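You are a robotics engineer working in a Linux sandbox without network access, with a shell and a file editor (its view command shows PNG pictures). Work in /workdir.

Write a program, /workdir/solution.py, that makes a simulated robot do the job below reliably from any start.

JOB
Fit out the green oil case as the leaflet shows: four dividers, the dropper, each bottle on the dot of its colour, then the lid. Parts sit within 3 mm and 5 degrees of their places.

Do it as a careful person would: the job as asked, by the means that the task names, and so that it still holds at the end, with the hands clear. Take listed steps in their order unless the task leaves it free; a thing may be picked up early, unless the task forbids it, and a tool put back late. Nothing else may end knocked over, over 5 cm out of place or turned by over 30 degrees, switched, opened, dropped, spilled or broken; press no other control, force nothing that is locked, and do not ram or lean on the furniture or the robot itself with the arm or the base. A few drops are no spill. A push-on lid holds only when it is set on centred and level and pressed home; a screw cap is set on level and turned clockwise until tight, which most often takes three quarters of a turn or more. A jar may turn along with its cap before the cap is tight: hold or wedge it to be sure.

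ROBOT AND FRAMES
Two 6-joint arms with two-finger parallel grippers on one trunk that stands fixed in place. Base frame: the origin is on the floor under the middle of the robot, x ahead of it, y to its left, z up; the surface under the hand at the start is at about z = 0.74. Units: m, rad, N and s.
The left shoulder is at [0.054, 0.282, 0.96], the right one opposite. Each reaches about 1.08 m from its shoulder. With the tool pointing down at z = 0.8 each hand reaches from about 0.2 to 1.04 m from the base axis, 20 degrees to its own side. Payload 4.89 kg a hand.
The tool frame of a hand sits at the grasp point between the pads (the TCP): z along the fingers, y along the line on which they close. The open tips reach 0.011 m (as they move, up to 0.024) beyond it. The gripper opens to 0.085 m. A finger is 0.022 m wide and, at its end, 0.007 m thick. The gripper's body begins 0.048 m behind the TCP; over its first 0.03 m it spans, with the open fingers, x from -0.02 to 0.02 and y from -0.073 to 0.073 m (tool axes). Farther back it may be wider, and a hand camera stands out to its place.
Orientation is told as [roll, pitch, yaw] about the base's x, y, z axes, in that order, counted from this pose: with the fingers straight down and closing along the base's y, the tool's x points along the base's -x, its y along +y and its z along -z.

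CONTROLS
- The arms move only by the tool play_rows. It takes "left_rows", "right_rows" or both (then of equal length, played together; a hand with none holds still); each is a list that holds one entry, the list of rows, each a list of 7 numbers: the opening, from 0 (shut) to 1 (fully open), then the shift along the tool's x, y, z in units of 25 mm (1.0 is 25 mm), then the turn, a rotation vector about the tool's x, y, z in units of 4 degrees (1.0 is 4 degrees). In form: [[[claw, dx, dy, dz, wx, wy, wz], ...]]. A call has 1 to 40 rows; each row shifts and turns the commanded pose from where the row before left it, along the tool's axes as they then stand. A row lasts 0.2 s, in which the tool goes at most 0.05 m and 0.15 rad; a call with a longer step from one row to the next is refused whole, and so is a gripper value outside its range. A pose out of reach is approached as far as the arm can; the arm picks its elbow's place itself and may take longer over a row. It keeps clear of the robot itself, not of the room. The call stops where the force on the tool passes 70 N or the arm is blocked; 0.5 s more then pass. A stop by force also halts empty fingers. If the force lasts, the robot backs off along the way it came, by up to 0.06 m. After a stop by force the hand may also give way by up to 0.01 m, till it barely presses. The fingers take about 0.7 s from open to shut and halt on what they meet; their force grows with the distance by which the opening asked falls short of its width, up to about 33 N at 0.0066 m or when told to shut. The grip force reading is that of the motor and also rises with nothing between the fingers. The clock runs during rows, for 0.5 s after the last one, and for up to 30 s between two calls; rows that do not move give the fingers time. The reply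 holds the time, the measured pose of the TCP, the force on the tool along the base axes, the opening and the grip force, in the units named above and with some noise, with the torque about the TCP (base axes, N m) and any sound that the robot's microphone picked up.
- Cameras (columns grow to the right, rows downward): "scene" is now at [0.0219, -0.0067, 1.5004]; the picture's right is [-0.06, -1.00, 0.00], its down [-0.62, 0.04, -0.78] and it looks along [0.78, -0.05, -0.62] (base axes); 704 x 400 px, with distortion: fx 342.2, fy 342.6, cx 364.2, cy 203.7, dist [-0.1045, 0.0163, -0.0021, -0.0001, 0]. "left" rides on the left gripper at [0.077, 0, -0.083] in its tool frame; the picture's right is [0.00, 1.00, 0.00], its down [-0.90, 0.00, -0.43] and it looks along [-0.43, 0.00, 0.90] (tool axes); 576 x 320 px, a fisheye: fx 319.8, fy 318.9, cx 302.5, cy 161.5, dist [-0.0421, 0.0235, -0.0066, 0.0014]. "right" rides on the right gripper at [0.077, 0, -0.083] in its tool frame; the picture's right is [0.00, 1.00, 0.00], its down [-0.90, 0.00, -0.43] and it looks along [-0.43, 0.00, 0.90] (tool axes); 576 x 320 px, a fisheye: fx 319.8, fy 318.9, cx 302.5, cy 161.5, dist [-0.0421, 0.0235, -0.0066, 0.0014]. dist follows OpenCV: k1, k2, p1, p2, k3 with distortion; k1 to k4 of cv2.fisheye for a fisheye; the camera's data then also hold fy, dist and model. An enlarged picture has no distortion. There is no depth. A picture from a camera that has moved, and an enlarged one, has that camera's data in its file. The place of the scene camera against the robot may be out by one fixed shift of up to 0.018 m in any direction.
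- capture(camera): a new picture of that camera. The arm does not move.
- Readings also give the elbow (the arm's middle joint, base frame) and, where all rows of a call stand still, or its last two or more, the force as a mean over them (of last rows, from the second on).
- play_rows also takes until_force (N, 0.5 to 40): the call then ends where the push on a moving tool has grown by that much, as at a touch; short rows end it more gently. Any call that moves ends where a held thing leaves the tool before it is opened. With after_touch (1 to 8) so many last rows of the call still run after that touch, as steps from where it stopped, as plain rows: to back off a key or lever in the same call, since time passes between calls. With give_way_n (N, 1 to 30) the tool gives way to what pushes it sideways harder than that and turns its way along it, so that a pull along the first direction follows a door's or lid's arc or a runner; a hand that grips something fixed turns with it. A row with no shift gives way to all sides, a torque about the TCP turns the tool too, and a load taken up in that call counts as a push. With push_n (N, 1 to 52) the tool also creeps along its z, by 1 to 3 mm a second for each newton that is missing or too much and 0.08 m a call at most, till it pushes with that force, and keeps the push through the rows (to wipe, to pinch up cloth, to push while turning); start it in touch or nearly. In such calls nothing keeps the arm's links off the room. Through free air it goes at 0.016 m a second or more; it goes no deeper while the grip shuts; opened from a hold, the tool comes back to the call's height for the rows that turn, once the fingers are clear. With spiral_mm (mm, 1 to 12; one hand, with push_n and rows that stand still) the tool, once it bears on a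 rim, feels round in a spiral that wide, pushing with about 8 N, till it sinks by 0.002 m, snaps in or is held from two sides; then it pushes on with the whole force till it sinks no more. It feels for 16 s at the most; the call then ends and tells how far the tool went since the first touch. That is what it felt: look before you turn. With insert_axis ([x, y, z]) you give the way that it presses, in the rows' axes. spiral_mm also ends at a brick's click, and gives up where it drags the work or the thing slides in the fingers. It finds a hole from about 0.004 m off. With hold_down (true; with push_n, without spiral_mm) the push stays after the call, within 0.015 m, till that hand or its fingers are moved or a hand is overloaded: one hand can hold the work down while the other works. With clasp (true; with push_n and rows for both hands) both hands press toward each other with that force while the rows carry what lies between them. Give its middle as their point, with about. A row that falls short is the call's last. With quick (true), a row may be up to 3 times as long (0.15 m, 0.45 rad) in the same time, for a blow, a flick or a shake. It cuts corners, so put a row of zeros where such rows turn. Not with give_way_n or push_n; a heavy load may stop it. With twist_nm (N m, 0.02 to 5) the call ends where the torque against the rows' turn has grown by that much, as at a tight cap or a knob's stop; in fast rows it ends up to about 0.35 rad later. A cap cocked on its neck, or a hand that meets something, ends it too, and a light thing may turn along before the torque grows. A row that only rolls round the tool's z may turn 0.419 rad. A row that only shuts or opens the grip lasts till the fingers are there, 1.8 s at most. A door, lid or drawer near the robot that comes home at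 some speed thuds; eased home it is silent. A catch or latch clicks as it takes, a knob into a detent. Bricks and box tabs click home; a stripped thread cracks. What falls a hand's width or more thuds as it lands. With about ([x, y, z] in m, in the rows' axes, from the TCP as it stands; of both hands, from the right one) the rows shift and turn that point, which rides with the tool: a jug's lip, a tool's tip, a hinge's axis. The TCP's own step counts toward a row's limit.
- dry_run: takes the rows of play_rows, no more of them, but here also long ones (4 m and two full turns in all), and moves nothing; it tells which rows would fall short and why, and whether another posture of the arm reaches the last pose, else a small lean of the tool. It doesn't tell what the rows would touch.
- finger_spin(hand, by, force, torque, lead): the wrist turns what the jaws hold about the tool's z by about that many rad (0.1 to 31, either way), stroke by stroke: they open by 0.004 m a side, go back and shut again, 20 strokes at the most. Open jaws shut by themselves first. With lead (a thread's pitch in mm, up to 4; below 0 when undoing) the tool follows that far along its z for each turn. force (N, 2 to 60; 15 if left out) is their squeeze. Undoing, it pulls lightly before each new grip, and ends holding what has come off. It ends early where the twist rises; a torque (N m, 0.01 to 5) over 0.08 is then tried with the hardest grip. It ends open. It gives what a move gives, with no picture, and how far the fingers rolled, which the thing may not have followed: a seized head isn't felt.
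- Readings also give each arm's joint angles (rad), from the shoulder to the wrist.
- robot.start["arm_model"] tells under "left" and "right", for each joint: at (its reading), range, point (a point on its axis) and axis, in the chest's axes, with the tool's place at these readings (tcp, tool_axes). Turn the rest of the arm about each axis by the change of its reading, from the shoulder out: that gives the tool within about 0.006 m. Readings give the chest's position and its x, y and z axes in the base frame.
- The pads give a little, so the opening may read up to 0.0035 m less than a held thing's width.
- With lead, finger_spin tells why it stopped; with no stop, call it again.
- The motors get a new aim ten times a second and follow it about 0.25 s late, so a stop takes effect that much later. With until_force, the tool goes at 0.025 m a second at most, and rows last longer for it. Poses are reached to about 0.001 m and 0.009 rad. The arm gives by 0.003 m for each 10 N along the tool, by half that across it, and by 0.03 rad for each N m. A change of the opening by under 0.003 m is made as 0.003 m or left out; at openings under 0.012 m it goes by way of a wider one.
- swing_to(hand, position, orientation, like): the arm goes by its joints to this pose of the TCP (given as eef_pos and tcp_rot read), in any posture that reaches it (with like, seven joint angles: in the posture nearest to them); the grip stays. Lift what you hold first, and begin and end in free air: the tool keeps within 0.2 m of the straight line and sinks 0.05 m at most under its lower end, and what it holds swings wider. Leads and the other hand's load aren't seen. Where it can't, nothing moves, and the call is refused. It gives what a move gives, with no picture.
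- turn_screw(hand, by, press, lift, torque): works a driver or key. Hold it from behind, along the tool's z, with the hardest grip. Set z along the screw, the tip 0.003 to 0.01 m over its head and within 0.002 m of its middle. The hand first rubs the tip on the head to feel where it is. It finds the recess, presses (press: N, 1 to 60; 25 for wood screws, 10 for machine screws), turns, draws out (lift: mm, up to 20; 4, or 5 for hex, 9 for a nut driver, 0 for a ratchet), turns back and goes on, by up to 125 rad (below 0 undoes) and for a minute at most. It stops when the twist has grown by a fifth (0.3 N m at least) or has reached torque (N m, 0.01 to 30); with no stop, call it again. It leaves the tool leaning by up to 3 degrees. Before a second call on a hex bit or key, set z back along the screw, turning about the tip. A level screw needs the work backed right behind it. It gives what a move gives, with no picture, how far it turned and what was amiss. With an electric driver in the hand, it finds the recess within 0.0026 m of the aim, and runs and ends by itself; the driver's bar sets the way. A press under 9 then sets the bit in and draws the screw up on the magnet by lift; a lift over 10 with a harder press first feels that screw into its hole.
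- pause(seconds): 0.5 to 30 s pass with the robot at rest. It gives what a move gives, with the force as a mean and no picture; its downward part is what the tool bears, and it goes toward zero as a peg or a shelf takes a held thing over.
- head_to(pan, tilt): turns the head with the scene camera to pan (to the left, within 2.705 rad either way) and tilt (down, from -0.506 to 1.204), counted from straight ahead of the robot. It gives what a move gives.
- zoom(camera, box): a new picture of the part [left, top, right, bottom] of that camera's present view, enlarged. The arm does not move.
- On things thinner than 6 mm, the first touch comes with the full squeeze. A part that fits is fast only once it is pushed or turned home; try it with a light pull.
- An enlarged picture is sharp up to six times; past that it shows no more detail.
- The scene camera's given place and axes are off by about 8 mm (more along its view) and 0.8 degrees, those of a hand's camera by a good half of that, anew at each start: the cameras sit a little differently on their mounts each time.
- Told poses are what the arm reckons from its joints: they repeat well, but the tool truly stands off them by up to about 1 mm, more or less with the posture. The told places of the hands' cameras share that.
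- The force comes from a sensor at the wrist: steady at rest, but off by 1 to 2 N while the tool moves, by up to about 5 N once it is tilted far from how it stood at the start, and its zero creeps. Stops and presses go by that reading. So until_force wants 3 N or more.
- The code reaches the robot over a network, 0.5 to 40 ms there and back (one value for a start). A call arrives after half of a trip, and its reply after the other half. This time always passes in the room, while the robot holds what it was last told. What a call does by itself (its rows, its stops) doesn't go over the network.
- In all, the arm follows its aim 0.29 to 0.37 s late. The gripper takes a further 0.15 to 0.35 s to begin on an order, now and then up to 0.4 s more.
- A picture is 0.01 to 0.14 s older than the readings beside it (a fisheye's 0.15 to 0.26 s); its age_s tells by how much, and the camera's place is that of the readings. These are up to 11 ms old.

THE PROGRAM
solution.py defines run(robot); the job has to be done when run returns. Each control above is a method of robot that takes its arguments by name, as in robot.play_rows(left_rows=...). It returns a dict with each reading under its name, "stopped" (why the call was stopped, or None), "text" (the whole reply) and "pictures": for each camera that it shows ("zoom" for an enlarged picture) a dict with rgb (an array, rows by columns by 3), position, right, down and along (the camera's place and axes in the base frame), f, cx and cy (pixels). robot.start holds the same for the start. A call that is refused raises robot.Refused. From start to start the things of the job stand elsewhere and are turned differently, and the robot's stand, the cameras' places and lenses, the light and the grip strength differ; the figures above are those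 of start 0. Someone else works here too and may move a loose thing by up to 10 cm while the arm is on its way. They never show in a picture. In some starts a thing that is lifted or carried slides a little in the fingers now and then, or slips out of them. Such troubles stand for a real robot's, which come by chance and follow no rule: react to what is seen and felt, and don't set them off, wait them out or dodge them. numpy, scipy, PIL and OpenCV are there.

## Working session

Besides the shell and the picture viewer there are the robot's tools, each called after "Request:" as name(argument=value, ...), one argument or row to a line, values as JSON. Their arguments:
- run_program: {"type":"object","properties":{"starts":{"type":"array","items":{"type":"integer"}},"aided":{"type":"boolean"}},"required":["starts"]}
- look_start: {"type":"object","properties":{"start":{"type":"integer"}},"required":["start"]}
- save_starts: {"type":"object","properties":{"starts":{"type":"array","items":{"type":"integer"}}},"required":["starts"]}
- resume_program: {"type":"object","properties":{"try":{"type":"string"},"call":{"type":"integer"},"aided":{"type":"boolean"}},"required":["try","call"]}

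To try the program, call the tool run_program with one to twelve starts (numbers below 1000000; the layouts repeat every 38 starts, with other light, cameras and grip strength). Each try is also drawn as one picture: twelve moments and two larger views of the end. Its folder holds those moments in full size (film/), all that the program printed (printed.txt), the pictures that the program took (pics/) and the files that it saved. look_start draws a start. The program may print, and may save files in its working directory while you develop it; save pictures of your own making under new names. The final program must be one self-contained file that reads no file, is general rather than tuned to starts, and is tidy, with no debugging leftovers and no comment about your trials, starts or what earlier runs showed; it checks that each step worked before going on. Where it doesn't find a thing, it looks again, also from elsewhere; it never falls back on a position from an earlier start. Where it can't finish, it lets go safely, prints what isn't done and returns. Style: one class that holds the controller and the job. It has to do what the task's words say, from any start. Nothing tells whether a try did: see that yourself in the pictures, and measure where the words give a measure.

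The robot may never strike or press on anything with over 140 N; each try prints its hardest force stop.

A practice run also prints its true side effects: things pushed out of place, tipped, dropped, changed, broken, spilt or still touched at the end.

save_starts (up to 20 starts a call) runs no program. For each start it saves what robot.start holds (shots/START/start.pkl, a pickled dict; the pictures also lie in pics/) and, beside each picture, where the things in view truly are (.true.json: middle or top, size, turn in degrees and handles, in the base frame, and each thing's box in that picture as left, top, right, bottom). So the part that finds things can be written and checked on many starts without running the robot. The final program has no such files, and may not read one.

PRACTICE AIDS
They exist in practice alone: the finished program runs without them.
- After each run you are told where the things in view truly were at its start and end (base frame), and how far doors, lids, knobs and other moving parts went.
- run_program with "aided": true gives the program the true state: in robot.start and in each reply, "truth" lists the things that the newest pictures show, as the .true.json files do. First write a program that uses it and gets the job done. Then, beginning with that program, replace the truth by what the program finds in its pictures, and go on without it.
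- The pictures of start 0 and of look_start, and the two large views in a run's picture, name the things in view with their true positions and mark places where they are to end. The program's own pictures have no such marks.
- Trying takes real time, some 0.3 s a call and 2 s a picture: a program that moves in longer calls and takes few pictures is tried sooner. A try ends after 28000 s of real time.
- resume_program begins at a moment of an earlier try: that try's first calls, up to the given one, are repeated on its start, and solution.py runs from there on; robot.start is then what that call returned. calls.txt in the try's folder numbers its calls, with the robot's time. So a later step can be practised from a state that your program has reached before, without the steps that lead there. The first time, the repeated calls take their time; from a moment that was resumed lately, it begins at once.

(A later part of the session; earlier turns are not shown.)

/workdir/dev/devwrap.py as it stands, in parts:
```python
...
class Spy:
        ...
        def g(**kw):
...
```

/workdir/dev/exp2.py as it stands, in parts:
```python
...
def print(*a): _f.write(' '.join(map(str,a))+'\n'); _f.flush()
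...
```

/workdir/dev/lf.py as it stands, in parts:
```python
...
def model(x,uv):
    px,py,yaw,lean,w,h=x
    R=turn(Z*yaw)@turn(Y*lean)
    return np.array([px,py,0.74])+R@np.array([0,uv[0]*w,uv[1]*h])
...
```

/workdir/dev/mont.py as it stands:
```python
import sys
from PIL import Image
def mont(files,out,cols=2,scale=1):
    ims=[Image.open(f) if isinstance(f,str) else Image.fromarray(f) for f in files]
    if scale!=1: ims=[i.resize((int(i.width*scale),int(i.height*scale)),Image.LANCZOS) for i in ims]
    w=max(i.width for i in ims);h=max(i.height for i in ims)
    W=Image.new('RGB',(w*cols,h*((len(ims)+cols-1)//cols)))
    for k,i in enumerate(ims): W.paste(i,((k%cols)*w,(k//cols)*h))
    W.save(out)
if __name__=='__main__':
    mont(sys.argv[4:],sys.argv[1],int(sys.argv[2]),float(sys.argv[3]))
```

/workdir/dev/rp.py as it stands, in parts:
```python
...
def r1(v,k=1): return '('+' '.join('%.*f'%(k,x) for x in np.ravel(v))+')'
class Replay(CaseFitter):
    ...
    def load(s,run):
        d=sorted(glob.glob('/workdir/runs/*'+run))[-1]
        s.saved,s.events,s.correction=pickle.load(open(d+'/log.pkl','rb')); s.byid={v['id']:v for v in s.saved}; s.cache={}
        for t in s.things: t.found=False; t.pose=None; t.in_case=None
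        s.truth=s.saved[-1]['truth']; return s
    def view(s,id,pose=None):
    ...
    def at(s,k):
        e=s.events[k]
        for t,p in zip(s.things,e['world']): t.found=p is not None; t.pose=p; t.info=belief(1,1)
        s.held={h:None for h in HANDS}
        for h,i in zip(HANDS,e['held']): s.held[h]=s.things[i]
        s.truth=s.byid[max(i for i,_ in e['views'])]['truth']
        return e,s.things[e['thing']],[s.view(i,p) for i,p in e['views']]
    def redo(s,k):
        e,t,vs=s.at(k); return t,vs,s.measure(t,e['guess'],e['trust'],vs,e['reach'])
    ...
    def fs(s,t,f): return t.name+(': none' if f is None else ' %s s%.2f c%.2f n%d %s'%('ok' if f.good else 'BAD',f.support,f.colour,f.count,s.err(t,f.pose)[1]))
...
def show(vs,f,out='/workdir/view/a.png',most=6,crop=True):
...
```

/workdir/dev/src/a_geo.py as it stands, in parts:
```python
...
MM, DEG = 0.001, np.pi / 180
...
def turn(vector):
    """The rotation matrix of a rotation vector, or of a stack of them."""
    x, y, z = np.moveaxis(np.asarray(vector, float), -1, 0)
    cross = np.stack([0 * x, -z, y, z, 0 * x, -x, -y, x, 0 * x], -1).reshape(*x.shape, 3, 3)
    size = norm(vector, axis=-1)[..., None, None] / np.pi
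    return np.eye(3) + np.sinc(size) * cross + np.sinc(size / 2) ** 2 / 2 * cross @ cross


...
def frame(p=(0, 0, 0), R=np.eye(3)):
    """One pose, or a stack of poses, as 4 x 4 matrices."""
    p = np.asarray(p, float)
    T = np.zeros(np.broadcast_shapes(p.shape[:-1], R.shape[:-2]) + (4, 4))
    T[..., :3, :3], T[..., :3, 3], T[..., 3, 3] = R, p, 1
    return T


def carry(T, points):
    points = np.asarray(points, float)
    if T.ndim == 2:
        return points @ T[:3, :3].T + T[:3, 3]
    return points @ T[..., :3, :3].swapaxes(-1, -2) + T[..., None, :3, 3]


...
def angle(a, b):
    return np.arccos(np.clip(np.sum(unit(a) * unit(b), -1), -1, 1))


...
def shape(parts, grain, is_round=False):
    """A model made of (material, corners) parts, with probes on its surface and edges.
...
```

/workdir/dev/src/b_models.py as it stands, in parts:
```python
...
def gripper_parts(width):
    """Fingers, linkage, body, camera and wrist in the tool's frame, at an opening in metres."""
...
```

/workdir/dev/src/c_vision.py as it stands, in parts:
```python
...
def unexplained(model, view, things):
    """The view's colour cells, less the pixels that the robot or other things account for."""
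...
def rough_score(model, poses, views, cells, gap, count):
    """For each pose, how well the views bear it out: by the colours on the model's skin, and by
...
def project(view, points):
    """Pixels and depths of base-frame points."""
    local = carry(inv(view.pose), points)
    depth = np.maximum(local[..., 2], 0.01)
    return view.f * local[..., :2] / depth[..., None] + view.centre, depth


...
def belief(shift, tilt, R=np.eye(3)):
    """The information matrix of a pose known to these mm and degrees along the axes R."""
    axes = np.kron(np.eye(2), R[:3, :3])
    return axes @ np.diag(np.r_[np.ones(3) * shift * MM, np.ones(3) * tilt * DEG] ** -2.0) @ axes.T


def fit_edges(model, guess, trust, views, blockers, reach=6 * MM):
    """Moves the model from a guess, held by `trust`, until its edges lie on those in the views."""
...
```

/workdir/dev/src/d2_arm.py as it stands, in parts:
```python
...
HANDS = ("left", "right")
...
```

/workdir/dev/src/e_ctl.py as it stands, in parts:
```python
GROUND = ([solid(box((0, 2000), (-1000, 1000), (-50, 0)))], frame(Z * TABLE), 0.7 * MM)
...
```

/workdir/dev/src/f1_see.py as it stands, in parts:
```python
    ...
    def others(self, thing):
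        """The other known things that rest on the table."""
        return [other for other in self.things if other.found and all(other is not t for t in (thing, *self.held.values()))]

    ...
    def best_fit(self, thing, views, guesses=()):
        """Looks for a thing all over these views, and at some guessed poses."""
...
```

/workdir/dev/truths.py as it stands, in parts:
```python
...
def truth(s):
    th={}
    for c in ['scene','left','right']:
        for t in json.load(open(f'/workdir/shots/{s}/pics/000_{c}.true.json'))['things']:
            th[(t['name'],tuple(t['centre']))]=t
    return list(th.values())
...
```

Request:
run_program(
  starts=[0,4],
  aided=true,
)

```text
start 0: the program ran to its end; ended at 322 s after 164 calls; force stops 0; side effects: none; picture: runs/015_start0/film.png
truly, at the start (base frame, m): oil case middle [0.833, -0.025, 0.764], turned -144.0 degrees; pale divider middle [0.769, 0.259, 0.763], turned -93.0 degrees; dark divider middle [0.823, 0.256, 0.763], turned -93.0 degrees; pale divider middle [0.742, 0.26, 0.763], turned -93.0 degrees; dark divider middle [0.796, 0.257, 0.763], turned -93.0 degrees; glass dropper middle [0.974, -0.424, 0.756], turned 79.0 degrees; lavender bottle middle [0.863, -0.139, 0.753], turned -6.0 degrees; eucalyptus bottle middle [0.746, -0.309, 0.777], turned -171.0 degrees; tea tree bottle middle [0.949, -0.38, 0.777], turned -113.0 degrees; peppermint bottle middle [0.641, -0.26, 0.77], turned 43.0 degrees; lemon bottle middle [0.888, -0.426, 0.777], turned -40.0 degrees; mandarin bottle middle [0.833, -0.294, 0.777], turned 139.0 degrees; clove bottle middle [0.686, -0.406, 0.77], turned 13.0 degrees; geranium bottle middle [1.05, -0.337, 0.752], turned 86.0 degrees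; frankincense bottle middle [0.995, -0.222, 0.777], turned 122.0 degrees; oil case lid middle [0.927, 0.328, 0.78], turned -176.0 degrees
truly, at the end (base frame, m): oil case middle [0.637, 0.0, 0.764], turned -146.0 degrees; pale divider middle [0.636, 0.024, 0.761], turned -146.0 degrees; dark divider middle [0.821, 0.256, 0.763], turned -93.0 degrees; pale divider middle [0.713, 0.26, 0.741], turned -94.0 degrees; dark divider middle [0.794, 0.257, 0.763], turned -93.0 degrees; glass dropper middle [0.974, -0.424, 0.756], turned 79.0 degrees; lavender bottle middle [0.863, -0.139, 0.753], turned -6.0 degrees; eucalyptus bottle middle [0.746, -0.309, 0.777], turned -171.0 degrees; tea tree bottle middle [0.949, -0.38, 0.777], turned -113.0 degrees; peppermint bottle middle [0.641, -0.26, 0.77], turned 43.0 degrees; lemon bottle middle [0.888, -0.426, 0.777], turned -40.0 degrees; mandarin bottle middle [0.833, -0.294, 0.777], turned 139.0 degrees; clove bottle middle [0.686, -0.406, 0.77], turned 13.0 degrees; geranium bottle middle [1.05, -0.337, 0.752], turned 86.0 degrees; frankincense bottle middle [0.995, -0.222, 0.777], turned 122.0 degrees; oil case lid middle [0.926, 0.328, 0.78], turned -176.0 degrees
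Not in place: pale divider, dark divider, dark divider, dropper, teal bottle, blue bottle, purple bottle, orange bottle, yellow bottle, green bottle, white bottle, pink bottle, red bottle, lid. Last trouble: there is no way to take the pale divider.

start 4: the program ran to its end; ended at 878 s after 472 calls; force stops 0; side effects: none; picture: runs/015_start4/film.png
truly, at the start (base frame, m): oil case middle [0.885, -0.074, 0.764], turned -175.0 degrees; pale divider middle [0.786, 0.272, 0.763], turned -91.0 degrees; dark divider middle [0.84, 0.271, 0.763], turned -91.0 degrees; pale divider middle [0.759, 0.273, 0.763], turned -91.0 degrees; dark divider middle [0.813, 0.272, 0.763], turned -91.0 degrees; glass dropper middle [0.865, -0.415, 0.762], turned -90.0 degrees; lavender bottle middle [0.831, -0.228, 0.777], turned -104.0 degrees; eucalyptus bottle middle [0.678, -0.332, 0.77], turned 169.0 degrees; tea tree bottle middle [0.887, -0.167, 0.767], turned 46.0 degrees; peppermint bottle middle [0.653, -0.189, 0.77], turned -148.0 degrees; lemon bottle middle [0.979, -0.351, 0.777], turned 151.0 degrees; mandarin bottle middle [0.82, -0.358, 0.777], turned 100.0 degrees; clove bottle middle [0.627, -0.292, 0.77], turned -124.0 degrees; geranium bottle middle [0.831, -0.284, 0.777], turned 99.0 degrees; frankincense bottle middle [1.009, -0.417, 0.77], turned -103.0 degrees; oil case lid middle [1.002, 0.323, 0.78], turned -142.0 degrees
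truly, at the end (base frame, m): oil case middle [0.634, 0.001, 0.764], turned -176.0 degrees; pale divider middle [0.786, 0.272, 0.763], turned -91.0 degrees; dark divider middle [0.84, 0.271, 0.763], turned -91.0 degrees; pale divider middle [0.648, -0.018, 0.761], turned -176.0 degrees; dark divider middle [0.813, 0.272, 0.763], turned -91.0 degrees; glass dropper middle [0.865, -0.415, 0.762], turned -90.0 degrees; lavender bottle middle [0.831, -0.228, 0.777], turned -104.0 degrees; eucalyptus bottle middle [0.678, -0.332, 0.77], turned 169.0 degrees; tea tree bottle middle [0.887, -0.148, 0.753], turned 1.0 degrees; peppermint bottle middle [0.653, -0.189, 0.77], turned -148.0 degrees; lemon bottle middle [0.979, -0.351, 0.777], turned 151.0 degrees; mandarin bottle middle [0.82, -0.358, 0.777], turned 100.0 degrees; clove bottle middle [0.627, -0.292, 0.77], turned -124.0 degrees; geranium bottle middle [0.831, -0.284, 0.777], turned 99.0 degrees; frankincense bottle middle [1.009, -0.417, 0.77], turned -103.0 degrees; oil case lid middle [1.002, 0.323, 0.78], turned -142.0 degrees
Not in place: pale divider, dark divider, dark divider, dropper, teal bottle, blue bottle, purple bottle, orange bottle, yellow bottle, green bottle, white bottle, pink bottle, red bottle, lid. Last trouble: the pale divider could not be measured.
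```

```bash
cd /workdir; sed -n '24,200p' runs/015_start0/log.txt | cut -c1-170 | grep -v 'track \(rack\|dark\|lid\)' | head -90
```

```text
   search white bottle #175 ok s0.56 c0.86 n867 at(0.995 -0.221 0.775) err(-0.2 0.7 -1.8) tilt 0.1/0
   search dropper #179 ok s0.55 c0.94 n445 at(0.973 -0.424 0.756) err(-1.1 -0.5 -0.1) tilt 0.9/9
[51 t76 cpu43] bring_case 
 [51 t76 cpu43] inspect case
   search case #183 ok s0.72 c0.86 n1775 at(0.832 -0.025 0.764) err(-0.5 0.0 0.2) tilt 0.1/0 dyaw -0.4
   track leaflet #187 ok s0.71 c0.97 n120 at(1.032 0.006 0.739)
   track tray #188 ok s0.84 c0.97 n90 at(0.869 -0.283 0.739)
   track purple bottle #190 ok s0.81 c0.87 n460 at(0.862 -0.140 0.752) err(-0.8 -0.7 -0.9) tilt 89.7/90
   move cost 42 to(0.643 0.007 0.740) tilt 0
 [55 t112 cpu45] take case 
   way right cost 5+60 open 25 lean -0 w 7 q (14 66 38 -0 0 -21)
   track case #191 ok s0.78 c0.90 n765 at(0.832 -0.025 0.764) err(-0.6 0.0 0.1) tilt 0.2/0 dyaw -0.4
   align (-0.1 0.3 0.0) (0.2 0.1 0.4) x2 (0.1 -0.4 0.1) (-0.4 0.1 -0.3)
 [64 t128 cpu45] leave right  
   STOP stopped in row 7 (right hand): the held thing left the tool; the commanded pose is now the measured one
   TROUBLE 65 the case slipped out of the fingers
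[65 t130 cpu45] bring_case 
 [65 t130 cpu45] find case
   search case #192 ok s0.70 c0.81 n1683 at(0.636 0.000 0.764) err(-0.6 -0.9 -0.4) tilt 0.1/0 dyaw -0.5
[69 t135 cpu47] install pale divider
 [69 t135 cpu47] inspect pale divider
   search pale divider #198 ok s0.86 c0.96 n413 at(0.741 0.261 0.761) err(-1.3 1.2 -1.7) tilt 1.2/0 dyaw -0.1
   track pale divider #204 ok s0.86 c0.82 n413 at(0.768 0.260 0.762) err(-1.2 0.8 -1.5) tilt 0.9/0 dyaw -0.1
 [74 t146 cpu48] plan pale divider
   move cost 43 seat
 [74 t146 cpu48] take pale divider 
   way left cost 32+30 open 13 lean -0 w 3 q (-2 42 86 1 0 91)
   track pale divider #207 ok s0.95 c1.00 n176 at(0.741 0.262 0.761) err(-1.5 1.5 -1.6) tilt 0.8/0 dyaw -0.2
   align (1.4 0.0 0.0) (0.4 -0.2 -0.0) x2 (-0.4 0.1 0.2) (-0.1 -0.1 -0.0)
   STOP stopped in row 5 (left hand): the held thing left the tool; the commanded pose is now the measured one
   TROUBLE 83 the pale divider slipped out of the fingers
[83 t164 cpu48] install pale divider
 [83 t164 cpu48] inspect pale divider
  [83 t164 cpu48] find pale divider
   search pale divider #208 ok s0.90 c1.00 n350 at(0.711 0.260 0.743) err(-1.8 0.5 2.0) tilt 84.4/90 dyaw -0.2
   search pale divider #218 ok s0.90 c1.00 n343 at(0.712 0.260 0.742) err(-1.4 0.3 0.8) tilt 88.9/90 dyaw -0.1
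   track pale divider #228 ok s0.85 c0.96 n204 at(0.767 0.260 0.763) err(-1.4 1.0 -0.0) tilt 0.4/0 dyaw -0.6
 [91 t178 cpu53] plan pale divider
 [91 t178 cpu53] obstacle pale divider 
  [91 t178 cpu53] plan pale divider pale divider dark divider dark divider lid
   TROUBLE 91 there is no way to take the pale divider
[91 t178 cpu53] install pale divider
 [91 t178 cpu53] inspect pale divider
   search pale divider #236 ok s0.90 c1.00 n347 at(0.711 0.261 0.742) err(-1.7 0.5 1.0) tilt 88.5/90 dyaw -0.1
   track pale divider #242 ok s0.86 c0.96 n205 at(0.766 0.260 0.763) err(-1.6 1.0 -0.3) tilt 0.4/0 dyaw -0.5
 [95 t187 cpu56] plan pale divider
 [95 t187 cpu57] obstacle pale divider 
  [95 t187 cpu57] plan pale divider pale divider dark divider dark divider lid
   TROUBLE 95 there is no way to take the pale divider
[95 t187 cpu57] install pale divider
 [95 t187 cpu57] inspect pale divider
   search pale divider #251 ok s0.88 c1.00 n348 at(0.712 0.260 0.742) err(-1.5 0.3 1.1) tilt 88.5/90 dyaw -0.0
   track pale divider #256 ok s0.84 c0.96 n203 at(0.766 0.260 0.763) err(-1.5 0.8 0.1) tilt 0.4/0 dyaw -0.2
 [99 t196 cpu59] plan pale divider
 [99 t196 cpu59] obstacle pale divider 
  [99 t196 cpu59] plan pale divider pale divider dark divider dark divider lid
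   TROUBLE 99 there is no way to take the pale divider
[99 t196 cpu59] install pale divider
 [99 t196 cpu59] inspect pale divider
   search pale divider #259 ok s0.84 c0.97 n483 at(0.767 0.260 0.762) err(-1.0 0.5 -1.1) tilt 0.1/0 dyaw -0.2
   track pale divider #266 ok s0.88 c0.99 n353 at(0.711 0.260 0.741) err(-1.8 0.2 -0.4) tilt 87.2/90 dyaw -0.1
 [103 t204 cpu60] plan pale divider
   move cost 42 seat
 [103 t204 cpu60] take pale divider 
   way left cost 32+30 open 13 lean -0 w 3 q (-2 44 82 -0 0 -89)
   track pale divider #270 ok s0.97 c1.00 n147 at(0.767 0.259 0.761) err(-1.2 0.2 -1.6) tilt 0.3/0 dyaw -0.2
   align (1.4 0.2 0.0) (-0.1 -0.4 0.1) x2 (-0.1 -0.9 -0.4) (-0.0 0.1 0.1)
 [112 t221 cpu60] leave left  
   track case #271 ok s0.86 c0.77 n800 at(0.636 0.002 0.764) err(-1.4 0.7 0.2) tilt 0.1/0 dyaw -0.5
   held #273 s0.82 c0.99 n253 slip (0.7 1.5 -0.4) (0.4 0.7 -0.1) at(0.634 0.024 0.841) err(-1.7 0.9 -1.8) tilt 0.8/1 dyaw -0.1
   align (0.3 -0.7 0.0) (-0.2 0.2 -0.1) x1 (0.3 -0.7 0.0) (-0.2 0.2 -0.1)
   touch -1.7 (-0.8 -0.4 0.4)
   track case #274 ok s0.82 c0.77 n1589 at(0.636 0.001 0.764) err(-0.9 1.4 -0.1) tilt 0.1/0 dyaw -0.4
   check #275 pale divider SEATED s0.87 c1.00 n295 off (0.6 0.1 -1.1) 0.5deg at(0.635 0.024 0.760) err(-1.4 0.3 -1.2) tilt 0.4/0 dyaw -0.5
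[123 t235 cpu61] install pale divider
 [123 t235 cpu61] inspect pale divider
   search pale divider #278 ok s0.91 c1.00 n340 at(0.711 0.260 0.742) err(-1.7 0.3 1.0) tilt 88.7/90 dyaw -0.1
 [127 t242 cpu63] plan pale divider
 [127 t242 cpu63] obstacle pale divider 
  [127 t242 cpu63] plan pale divider dark divider dark divider lid
   TROUBLE 127 there is no way to take the pale divider
[127 t242 cpu63] install pale divider
 [127 t242 cpu63] inspect pale divider
   search pale divider #291 ok s0.90 c1.00 n340 at(0.711 0.260 0.742) err(-1.7 0.3 1.1) tilt 88.4/90 dyaw -0.1
 [131 t250 cpu65] plan pale divider
 [131 t250 cpu65] obstacle pale divider 
  [131 t250 cpu65] plan pale divider dark divider dark divider lid
   TROUBLE 131 there is no way to take the pale divider
[131 t250 cpu65] install pale divider
 [131 t250 cpu65] inspect pale divider
```

```bash
cd /workdir; sed -n '1,200p' runs/015_start4/log.txt | cut -c1-170 | grep -v 'track \(rack\|lid\)' | head -90
```

```text
[0 t0 cpu1] survey 
   search leaflet #0 ok s0.69 c0.96 n398 at(1.024 -0.028 0.740)
   search case #9 ok s0.62 c0.84 n875 at(0.875 -0.061 0.765) err(-10.4 12.9 0.7) !! tilt 0.1/0 dyaw -0.3
 [5 t7 cpu2] calibrate_hand left
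 [23 t36 cpu5] calibrate_hand right
   search leaflet #53 ok s0.75 c0.92 n756 at(1.033 -0.041 0.740)
   search lid #62 ok s0.66 c0.95 n728 at(1.002 0.323 0.781) err(-0.4 0.2 0.9) tilt 4.8/4 dyaw -0.1
   search tray #68 ok s0.59 c0.87 n1506 at(0.865 -0.296 0.739)
 [47 t74 cpu13] calibrate_scene 
   search pale divider #84 ok s0.65 c0.90 n1244 at(0.759 0.272 0.762) err(-0.4 -0.6 -1.3) tilt 0.2/0 dyaw -0.4
   search pale divider: none
   search dark divider #104 ok s0.60 c0.86 n1149 at(0.786 0.278 0.762) err(-27.1 6.1 -1.3) !! tilt 0.1/0 dyaw -0.6
   search dark divider #107 ok s0.69 c0.63 n1246 at(0.813 0.271 0.762) err(-0.3 -0.8 -1.3) tilt 0.9/0 dyaw -0.5
   search rack #115 ok s0.52 c0.81 n978 at(0.879 0.269 0.739)
   search teal bottle #120 ok s0.74 c0.87 n1480 at(0.887 -0.168 0.767) err(0.4 -0.7 0.3) tilt 49.8/50
   search blue bottle #126 ok s0.67 c0.80 n739 at(0.679 -0.333 0.770) err(0.6 -0.7 -0.3) tilt 0.8/0
   search purple bottle #131 ok s0.69 c0.78 n1437 at(0.832 -0.228 0.777) err(0.6 -0.5 -0.3) tilt 0.2/0
   search orange bottle #141 ok s0.68 c0.78 n987 at(0.820 -0.358 0.777) err(0.3 -0.4 0.2) tilt 0.4/0
   search yellow bottle #143 ok s0.72 c0.77 n730 at(0.979 -0.351 0.778) err(0.0 -0.1 1.0) tilt 0.6/0
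   search green bottle #149 ok s0.67 c0.86 n623 at(0.653 -0.190 0.770) err(-0.1 -1.3 -0.4) tilt 0.5/0
   search pink bottle #156 ok s0.67 c0.78 n1655 at(0.832 -0.284 0.777) err(0.5 -0.4 -0.1) tilt 0.6/0
   search red bottle #161 ok s0.65 c0.93 n663 at(0.627 -0.293 0.770) err(0.4 -1.3 -0.4) tilt 0.6/0
   search white bottle #169 ok s0.58 c0.93 n457 at(1.011 -0.418 0.772) err(2.1 -1.2 1.6) tilt 14.8/0
   search dropper: none
[47 t74 cpu44] find pale divider
   search pale divider #182 ok s0.57 c1.00 n78 at(1.027 -0.655 0.797) err(240.9 -927.0 33.9) !! tilt 58.5/0 dyaw 50.0
[51 t74 cpu46] find dropper
   search dropper #190 ok s0.54 c0.88 n288 at(0.688 -0.387 0.787) err(-177.1 28.2 24.9) !! tilt 34.0/0
[55 t74 cpu48] bring_case 
 [55 t74 cpu48] inspect case
   search case #197 ok s0.79 c0.79 n1731 at(0.885 -0.074 0.764) err(0.3 -0.2 0.0) tilt 0.2/0 dyaw 0.0
   track leaflet #202 ok s0.87 c0.93 n192 at(1.034 -0.041 0.740)
   track tray #203 ok s0.82 c0.90 n192 at(0.866 -0.296 0.739)
   track teal bottle #204 ok s0.82 c0.93 n465 at(0.887 -0.168 0.767) err(0.3 -0.7 0.3) tilt 49.8/50
   track purple bottle #205 ok s0.81 c0.90 n262 at(0.832 -0.228 0.778) err(0.6 0.1 0.7) tilt 0.3/0
   move cost 46 to(0.645 0.001 0.740) tilt 0
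 [59 t116 cpu50] take case 
   way right cost 34+30 open 17 lean -0 w 7 q (15 61 48 -0 -0 -80)
   track case #206 ok s0.83 c0.83 n712 at(0.885 -0.074 0.764) err(0.4 -0.1 0.1) tilt 0.2/0 dyaw -0.0
   align (-0.1 0.3 0.0) (-0.2 0.2 0.0) x0 (-0.1 0.3 0.0) (-0.2 0.2 0.0)
 [66 t131 cpu51] leave right  
   held #207 s0.72 c0.75 n1131 slip (0.6 -0.1 0.3) (0.3 -0.2 -0.4) at(0.633 -0.001 0.844) err(0.1 -0.6 -0.1) tilt 0.4/0 dyaw 0.4
   align (0.3 -0.2 0.0) (0.2 -0.1 -0.1) x1 (0.3 -0.1 0.0) (0.3 -0.3 -0.1)
   touch -0.7 (0.4 0.3 0.5)
 [75 t146 cpu51] inspect case
   search case #212 ok s0.73 c0.76 n1538 at(0.634 0.001 0.764) err(0.2 -0.4 0.0) tilt 0.2/0 dyaw -0.4
[79 t153 cpu53] install pale divider
 [79 t153 cpu53] inspect pale divider
   search pale divider #219 ok s0.83 c0.98 n492 at(0.759 0.272 0.761) err(-0.4 -0.6 -1.8) tilt 0.4/0 dyaw -0.4
   track dark divider #224 ok s0.60 c0.85 n490 at(0.785 0.278 0.762) err(-27.6 5.6 -0.8) !! tilt 0.8/0 dyaw -0.1
   track dark divider #225 ok s0.81 c0.74 n420 at(0.813 0.271 0.761) err(-0.2 -1.0 -1.6) tilt 0.7/0 dyaw -0.5
 [84 t164 cpu54] plan pale divider
   move cost 86 seat
 [84 t164 cpu54] take pale divider 
   way left cost 77+30 open 13 lean -0 w 3 q (-1 43 85 -0 -0 -90)
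   track pale divider #226 ok s0.95 c1.00 n184 at(0.759 0.272 0.760) err(-0.3 -0.9 -2.8) tilt 0.6/0 dyaw -0.4
   align (0.2 -1.7 0.0) (-0.1 0.1 -0.1) x2 (-0.7 -0.8 0.0) (0.4 0.2 -0.1)
 [93 t181 cpu54] leave left  
   track case #227 ok s0.85 c0.83 n753 at(0.633 0.001 0.764) err(-0.7 -0.5 -0.2) tilt 0.2/0 dyaw -0.4
   held #229 s0.73 c0.88 n217 slip (0.9 0.6 -2.6) (-0.2 0.8 0.3) at(0.647 -0.019 0.843) err(-2.4 -0.5 -0.5) tilt 0.7/1 dyaw 0.2
   align (-0.1 -0.4 0.0) (0.2 -0.1 0.1) x2 (-0.1 0.3 0.0) (0.2 -0.1 0.1)
   touch 32.4 (0.0 0.5 -0.7)
   TROUBLE 102 the pale divider stopped 32 mm short of its place
 [102 t194 cpu55] leave left  
   track case #230 ok s0.85 c0.84 n756 at(0.633 0.001 0.764) err(-0.7 -0.2 -0.3) tilt 0.1/0 dyaw -0.4
   held #232 s0.75 c0.85 n209 slip (-0.0 0.2 -0.1) (-0.2 -0.8 0.0) at(0.647 -0.019 0.842) err(-2.2 0.3 -0.1) tilt 1.0/1 dyaw 0.2
   align (0.1 -0.9 0.0) (0.0 0.0 -0.1) x2 (0.2 0.4 -0.1) (0.0 0.0 -0.1)
   touch -0.1 (-0.2 0.6 0.4)
   track case #233 ok s0.82 c0.80 n1647 at(0.634 0.001 0.764) err(-0.1 0.1 -0.3) tilt 0.2/0 dyaw 0.5
   check #234 pale divider SEATED s0.88 c1.00 n290 off (-1.2 0.4 -0.5) 1.1deg at(0.649 -0.018 0.760) err(0.7 -0.2 -0.7) tilt 1.2/0 dyaw 0.2
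[114 t209 cpu56] install pale divider
 [114 t209 cpu56] inspect pale divider
   search pale divider: none
  [119 t221 cpu57] find pale divider
   search pale divider: none
   search pale divider #264 ok s0.49 c1.00 n234 at(1.074 -0.703 0.762) err(425.5 -684.9 1.3) !! tilt 97.4/0 dyaw -52.8
   search pale divider #270 ok s0.51 c0.84 n390 at(1.094 -0.615 0.772) err(446.4 -596.9 10.7) !! tilt 2.3/0 dyaw -3.9
   search pale divider: none
   TROUBLE 136 the pale divider could not be measured
[136 t252 cpu63] install pale divider
 [136 t252 cpu63] inspect pale divider
  [136 t252 cpu63] find pale divider
   search pale divider: none
   search pale divider #298 ok s0.71 c0.97 n252 at(1.077 -0.694 0.768) err(429.2 -675.9 7.3) !! tilt 124.2/0 dyaw -53.5
   search pale divider #306 ok s0.44 c0.81 n434 at(1.097 -0.612 0.766) err(449.4 -594.4 4.8) !! tilt 5.5/0 dyaw -4.3
   search pale divider: none
  [153 t282 cpu69] find pale divider
   search pale divider: none
   search pale divider #335 ok s0.87 c1.00 n84 at(1.025 -0.645 0.796) err(377.1 -626.6 35.0) !! tilt 62.9/0 dyaw -35.9
   search pale divider: none
```

```bash
cd /workdir/dev; python3 - <<'E'
from rp import *
from truths import truth
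ims=[]
s=Replay().load('015_start4')
for k in (219,226,229):
    t,vs,f=s.redo(k); ims+=show(vs,f,None,2)
s=Replay().load('015_start0')
for k in (218,273):
    t,vs,f=s.redo(k); ims+=show(vs,f,None,2)
mont(ims[:8],'/workdir/view/a.png',4)
E
cat truths.py; python3 - <<'E'
import sys; sys.path.insert(0,'/workdir/dev')
from truths import truth
import numpy as np
out=set()
for s in range(38):
    T=truth(s); T=T if isinstance(T,list) else list(T.values())
    d=sorted([t for t in T if 'divider' in t['name']],key=lambda t:t['centre'][0])
    out.add((''.join(t['name'][0] for t in d),tuple(np.round(np.linalg.norm(np.diff([t['centre'] for t in d],axis=0),axis=1)/0.009).astype(int))))
print(out)
E
```

```text
import json,glob,sys
def truth(s):
    th={}
    for c in ['scene','left','right']:
        for t in json.load(open(f'/workdir/shots/{s}/pics/000_{c}.true.json'))['things']:
            th[(t['name'],tuple(t['centre']))]=t
    return list(th.values())
if __name__=='__main__':
  for s in map(int,sys.argv[1:]):
    print('---',s)
    for t in sorted(truth(s),key=lambda t:t['name'][::-1]):
        print(f"  {t['name']:22s}",t['centre'],t['size'],t['yaw'],t['tilt'],t['foot_top_z'], {k:v for k,v in t.items() if k not in('name','centre','size','yaw','tilt','foot_top_z','box')})
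{('ppdd', (np.int64(3), np.int64(3), np.int64(3)))}
```

View /workdir/view/a.png

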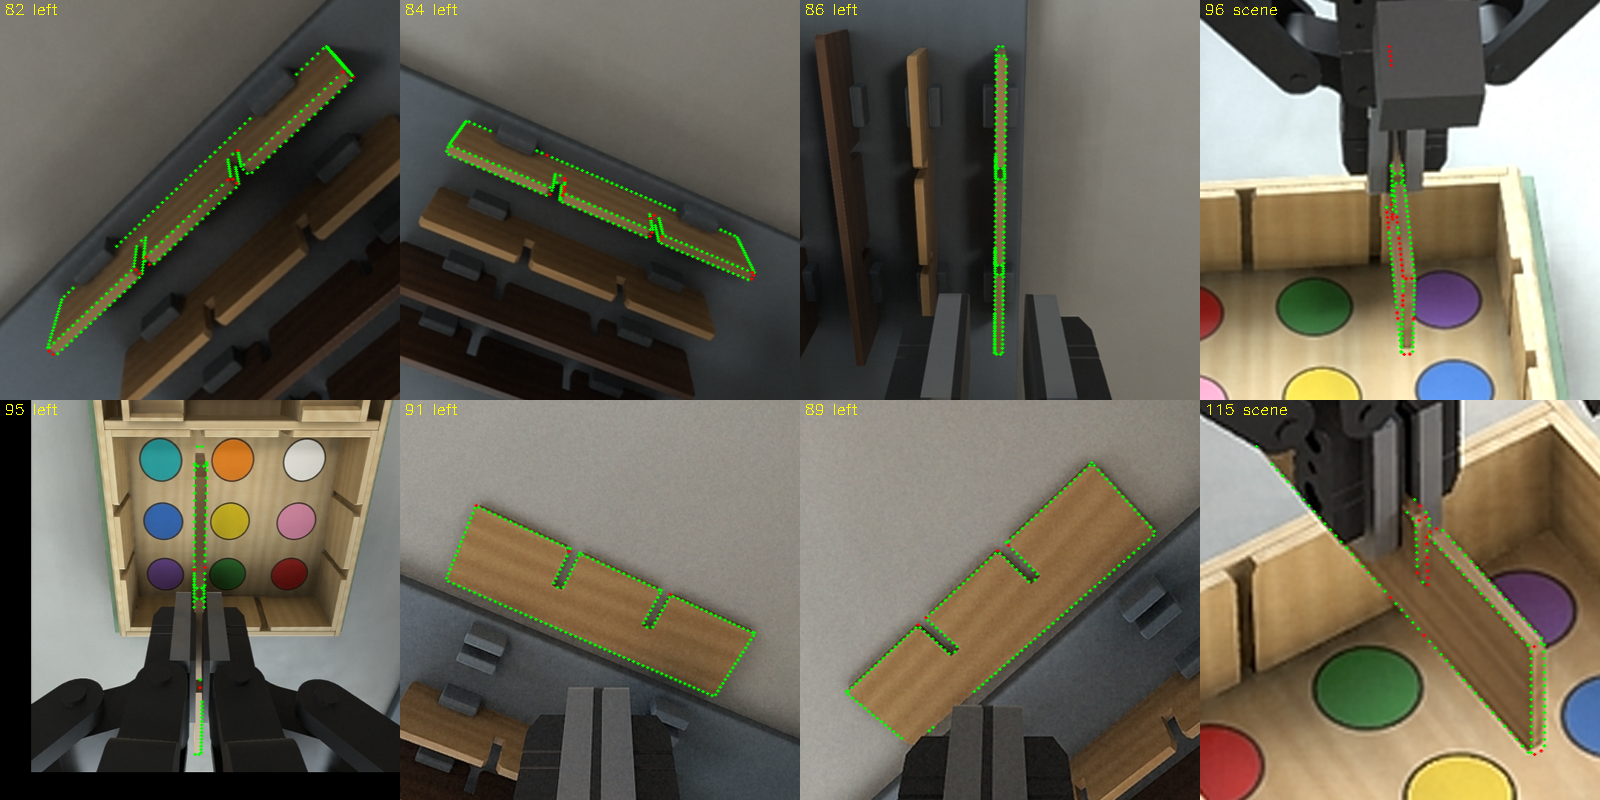

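```bash
cd /workdir/dev; cat > prof3.py <<'E'
from rp import *
kind=sys.argv[1]
P=dict(half=55 if kind=='pale' else 61,top=15,bot=15,t=1.5,n=18 if kind=='pale' else 20,w=1.85,d=0.01,cn=0.8,cz=1.5,ct=0.5,cb=0.5)
def parts(P):
    p=SimpleNamespace(**P); up=1 if kind=='pale' else -1
    def plate(pts): return np.array([(x,y,z) for x,z in pts for y in (-p.t,p.t)])
    hi,lo,ch,cl=(p.top,-p.bot,p.ct,p.cb) if up>0 else (-p.bot,p.top,p.cb,p.ct)   # hi: notch side
    out=[plate([(sx*x,z) for sx in(1,-1) for x,z in((p.half,p.d),(p.half,lo+up*cl),(p.half-cl,lo))]),
         plate([(sx*x,z) for sx in(1,-1) for x,z in((p.n-p.w,p.d),(p.n-p.w,hi-up*p.cz),(p.n-p.w-p.cn,hi))])]
    out+=[plate([(sx*x,z) for x,z in((p.n+p.w,p.d),(p.n+p.w,hi-up*p.cz),(p.n+p.w+p.cn,hi),(p.half-ch,hi),(p.half,hi-up*ch),(p.half,p.d))]) for sx in(1,-1)]
    return [(kind,c) for c in out]
S=[]
for run,ev in ((('015_start0',(198,204,207,218,236,259,270)),('015_start4',(219,226))) if kind=='pale' else (('014_start0',(240,250,251,257,265,181,195)),('015_start4',(225,)))):
    s=Replay().load(run)
    if run[2]=='4': s.correction=pickle.load(open('c014.pkl','rb'))
    for k in ev:
        e,t,vs=s.at(k); vs=[s.view(v.id) for v in vs]; pose=e['pose'].copy(); z=pose[:3,2]
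        up=z[2]>0.9; yaw=np.arctan2(pose[1,0],pose[0,0]); R=turn(Z*yaw)@turn(X*(0 if up else np.sign(pose[2,1])*np.pi/2))
        pose=frame((pose[0,3],pose[1,3],0.763 if up else 0.7415),R)
        S.append([k,pose,vs,[GROUND]+[(o.model.solids,o.pose,0.7*MM) for o in s.others(t) if norm(o.pose[:3,3]-pose[:3,3])<0.3]])
def score(P,upd=False,free=False):
    m=shape(parts(P),1.0); out=[]
    for x in S:
        f=fit_edges(m,x[1],belief(3,2) if free else belief((3,3,0.2),(0.1,0.1,3)),x[2],x[3],3*MM); out.append(f.support)
        if upd: x[1][:2,3]=f.pose[:2,3]
        if free: print(x[0],'%.2f'%f.support,r1((f.pose-x[1])[:3,3]/MM),'tilt %.1f'%(angle(f.pose[:3,2],Z)/DEG))
    return np.mean(out)
score(P,1); best=score(P,1); print(best)
for d in (0.6,0.3,0.15):
    for n in P:
        for sg in (1,-1):
            ok=False
            while True:
                Q=dict(P); Q[n]+=sg*d*(0.4 if n in 'tw' else 1)
                if n[0]=='c' and Q[n]<0.05: break
                try: v=score(Q)
                except Exception: break
                if v>best+0.0007: best,P,ok=v,Q,True
                else: break
            if ok: break
    best=score(P,1); print('%.3f'%best,{k:round(v,2) for k,v in P.items()},flush=True)
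score(P,free=True)
E
export OMP_NUM_THREADS=1 OPENBLAS_NUM_THREADS=1; (python3 prof3.py pale > /tmp/p.txt 2>&1 &  python3 prof3.py dark > /tmp/d.txt 2>&1; wait); cat /tmp/p.txt /tmp/d.txt
python3 - <<'E'
from rp import *
s=Replay().load('015_start4'); s2=Replay().load('014_start0'); ims=[]
for r,id in ((s,96),(s2,294),(s2,214),(s2,340)):
    v=r.view(id); p=r.byid[id]; h=[h for h in HANDS if p['held'][h]][0]; im=v.rgb.copy()
    for c,col in ((gripper_parts(p['widths'][h])[2],(255,0,0)),(gripper_parts(p['widths'][h])[0],(0,255,0))):
        cv2.polylines(im,[cv2.convexHull(project(v,carry(p['tools'][h],c*MM))[0].round().astype(np.int32))],True,col,1)
    ims.append(cv2.resize(im,(400,400*im.shape[0]//im.shape[1])))
mont(ims,'/workdir/view/a.png',4)
E
```

```text
0.8778739465134029
0.906 {'half': 55, 'top': 14.4, 'bot': 15.6, 't': 1.5, 'n': 18, 'w': 2.09, 'd': -0.59, 'cn': 1.4, 'cz': 1.5, 'ct': 1.7, 'cb': 1.7}
0.911 {'half': 55, 'top': 14.1, 'bot': 15.6, 't': 1.5, 'n': 18, 'w': 1.97, 'd': -0.89, 'cn': 1.7, 'cz': 1.5, 'ct': 1.7, 'cb': 1.7}
0.912 {'half': 55, 'top': 14.1, 'bot': 15.75, 't': 1.5, 'n': 18, 'w': 1.97, 'd': -0.89, 'cn': 1.7, 'cz': 1.5, 'ct': 1.7, 'cb': 1.7}
198 0.89 (0.0 -0.0 -0.1) tilt 0.2
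204 0.89 (-0.0 -0.0 -0.1) tilt 0.3
207 0.96 (0.0 1.4 2.8) tilt 1.3
218 0.94 (0.1 -0.0 -1.2) tilt 89.6
236 0.95 (0.1 -0.0 -1.1) tilt 89.3
259 0.86 (0.0 -0.0 -0.1) tilt 0.1
270 0.98 (-0.0 -0.2 0.5) tilt 0.9
219 0.86 (0.2 -0.0 -0.9) tilt 0.3
226 0.96 (-0.0 -0.0 0.1) tilt 0.7
0.8313208137271008
0.851 {'half': 61, 'top': 14.4, 'bot': 15, 't': 1.5, 'n': 20, 'w': 2.09, 'd': -1.19, 'cn': 0.8, 'cz': 1.5, 'ct': 1.7, 'cb': 0.5}
0.852 {'half': 61, 'top': 14.4, 'bot': 15, 't': 1.5, 'n': 20, 'w': 2.09, 'd': -1.19, 'cn': 1.1, 'cz': 1.5, 'ct': 1.7, 'cb': 0.5}
0.855 {'half': 60.85, 'top': 14.4, 'bot': 15.15, 't': 1.5, 'n': 20, 'w': 2.09, 'd': -1.19, 'cn': 1.1, 'cz': 1.5, 'ct': 1.7, 'cb': 0.5}
240 0.85 (0.0 -0.0 -0.1) tilt 0.1
250 0.84 (0.0 0.0 -0.1) tilt 0.1
251 0.89 (-0.0 -0.2 1.0) tilt 0.3
257 0.87 (0.0 -0.0 -0.1) tilt 0.2
265 0.90 (-0.0 -0.4 1.8) tilt 0.8
181 0.86 (0.2 0.0 -0.6) tilt 0.3
195 0.83 (-0.2 0.1 0.5) tilt 0.5
225 0.83 (0.3 -0.0 -1.0) tilt 0.1
```

View /workdir/view/a.png

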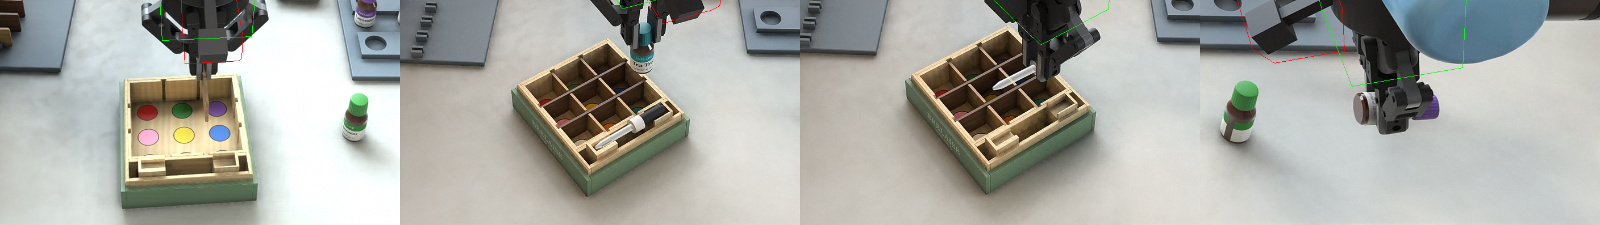

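```bash
cd /workdir/dev; cat > hyp.py <<'E'
"""hyp.py RUN k : redo the search whose fit event is k, show the hypotheses"""
from rp import *
class H(Replay):
    def loose_fit(s,t,g,vs):
        f=super().loose_fit(t,g,vs); s.fits.append(f); return f
s=H().load(sys.argv[1]); ims=[]
for k in map(int,sys.argv[2:]):
    e,t,vs=s.at(k); s.fits=[]; t.lost=int(os.environ.get('LOST',0)); t.found=False; t0=time.time(); b=s.best_fit(t,vs); print(k,len(vs),'views %.1fs'%(time.time()-t0),s.fs(t,b))
    for f in s.fits: print('   ',s.fs(t,f)); ims+=show(vs,f,None,1)
    tr=[x for x in s.truth if x['name']==t.name]
    if tr and t.name=='dropper':
        x=tr[0]; fs=[s.loose_fit(t,frame(x['centre'],turn(Z*(x['yaw']+a)*DEG)@turn(X*90*DEG)),vs) for a in (0,90,180,270)]; f=max(fs,key=lambda f:f.merit)
        cells=[unexplained(t.model,v,s.others(t)) for v in vs]
        print('TRUE',s.fs(t,f),rough_score(t.model,np.array([f.pose]+[g.pose for g in s.fits[:4]]),vs,cells,1.9*MM,200)); ims=ims[:4]+show(vs,f,None,4)
mont([cv2.resize(i,(300,300)) for i in ims[:12]],'/workdir/view/a.png',4)
E
python3 hyp.py 015_start4 175
```

```text
175 14 views 1.2s dropper: none
    dropper BAD s0.33 c0.66 n639 err(-134.5 127.3 -13.7) !! tilt 1.6/0
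    dropper BAD s0.33 c0.94 n246 err(117.2 -195.3 -7.3) !! tilt 11.8/0
    dropper BAD s0.33 c0.78 n325 err(106.2 -183.5 -6.3) !! tilt 8.3/0
    dropper BAD s0.27 c0.76 n362 err(84.7 -171.6 10.3) !! tilt 3.0/0
    dropper BAD s0.30 c0.74 n313 err(107.7 -179.3 -8.3) !! tilt 2.2/0
    dropper BAD s0.29 c0.77 n381 err(80.8 -176.0 4.7) !! tilt 0.8/0
TRUE dropper ok s0.66 c0.96 n829 err(1.0 -0.9 -1.8) tilt 4.1/0 [0.09389687 0.04182864 0.15719623 0.14739782 0.06917229]
```

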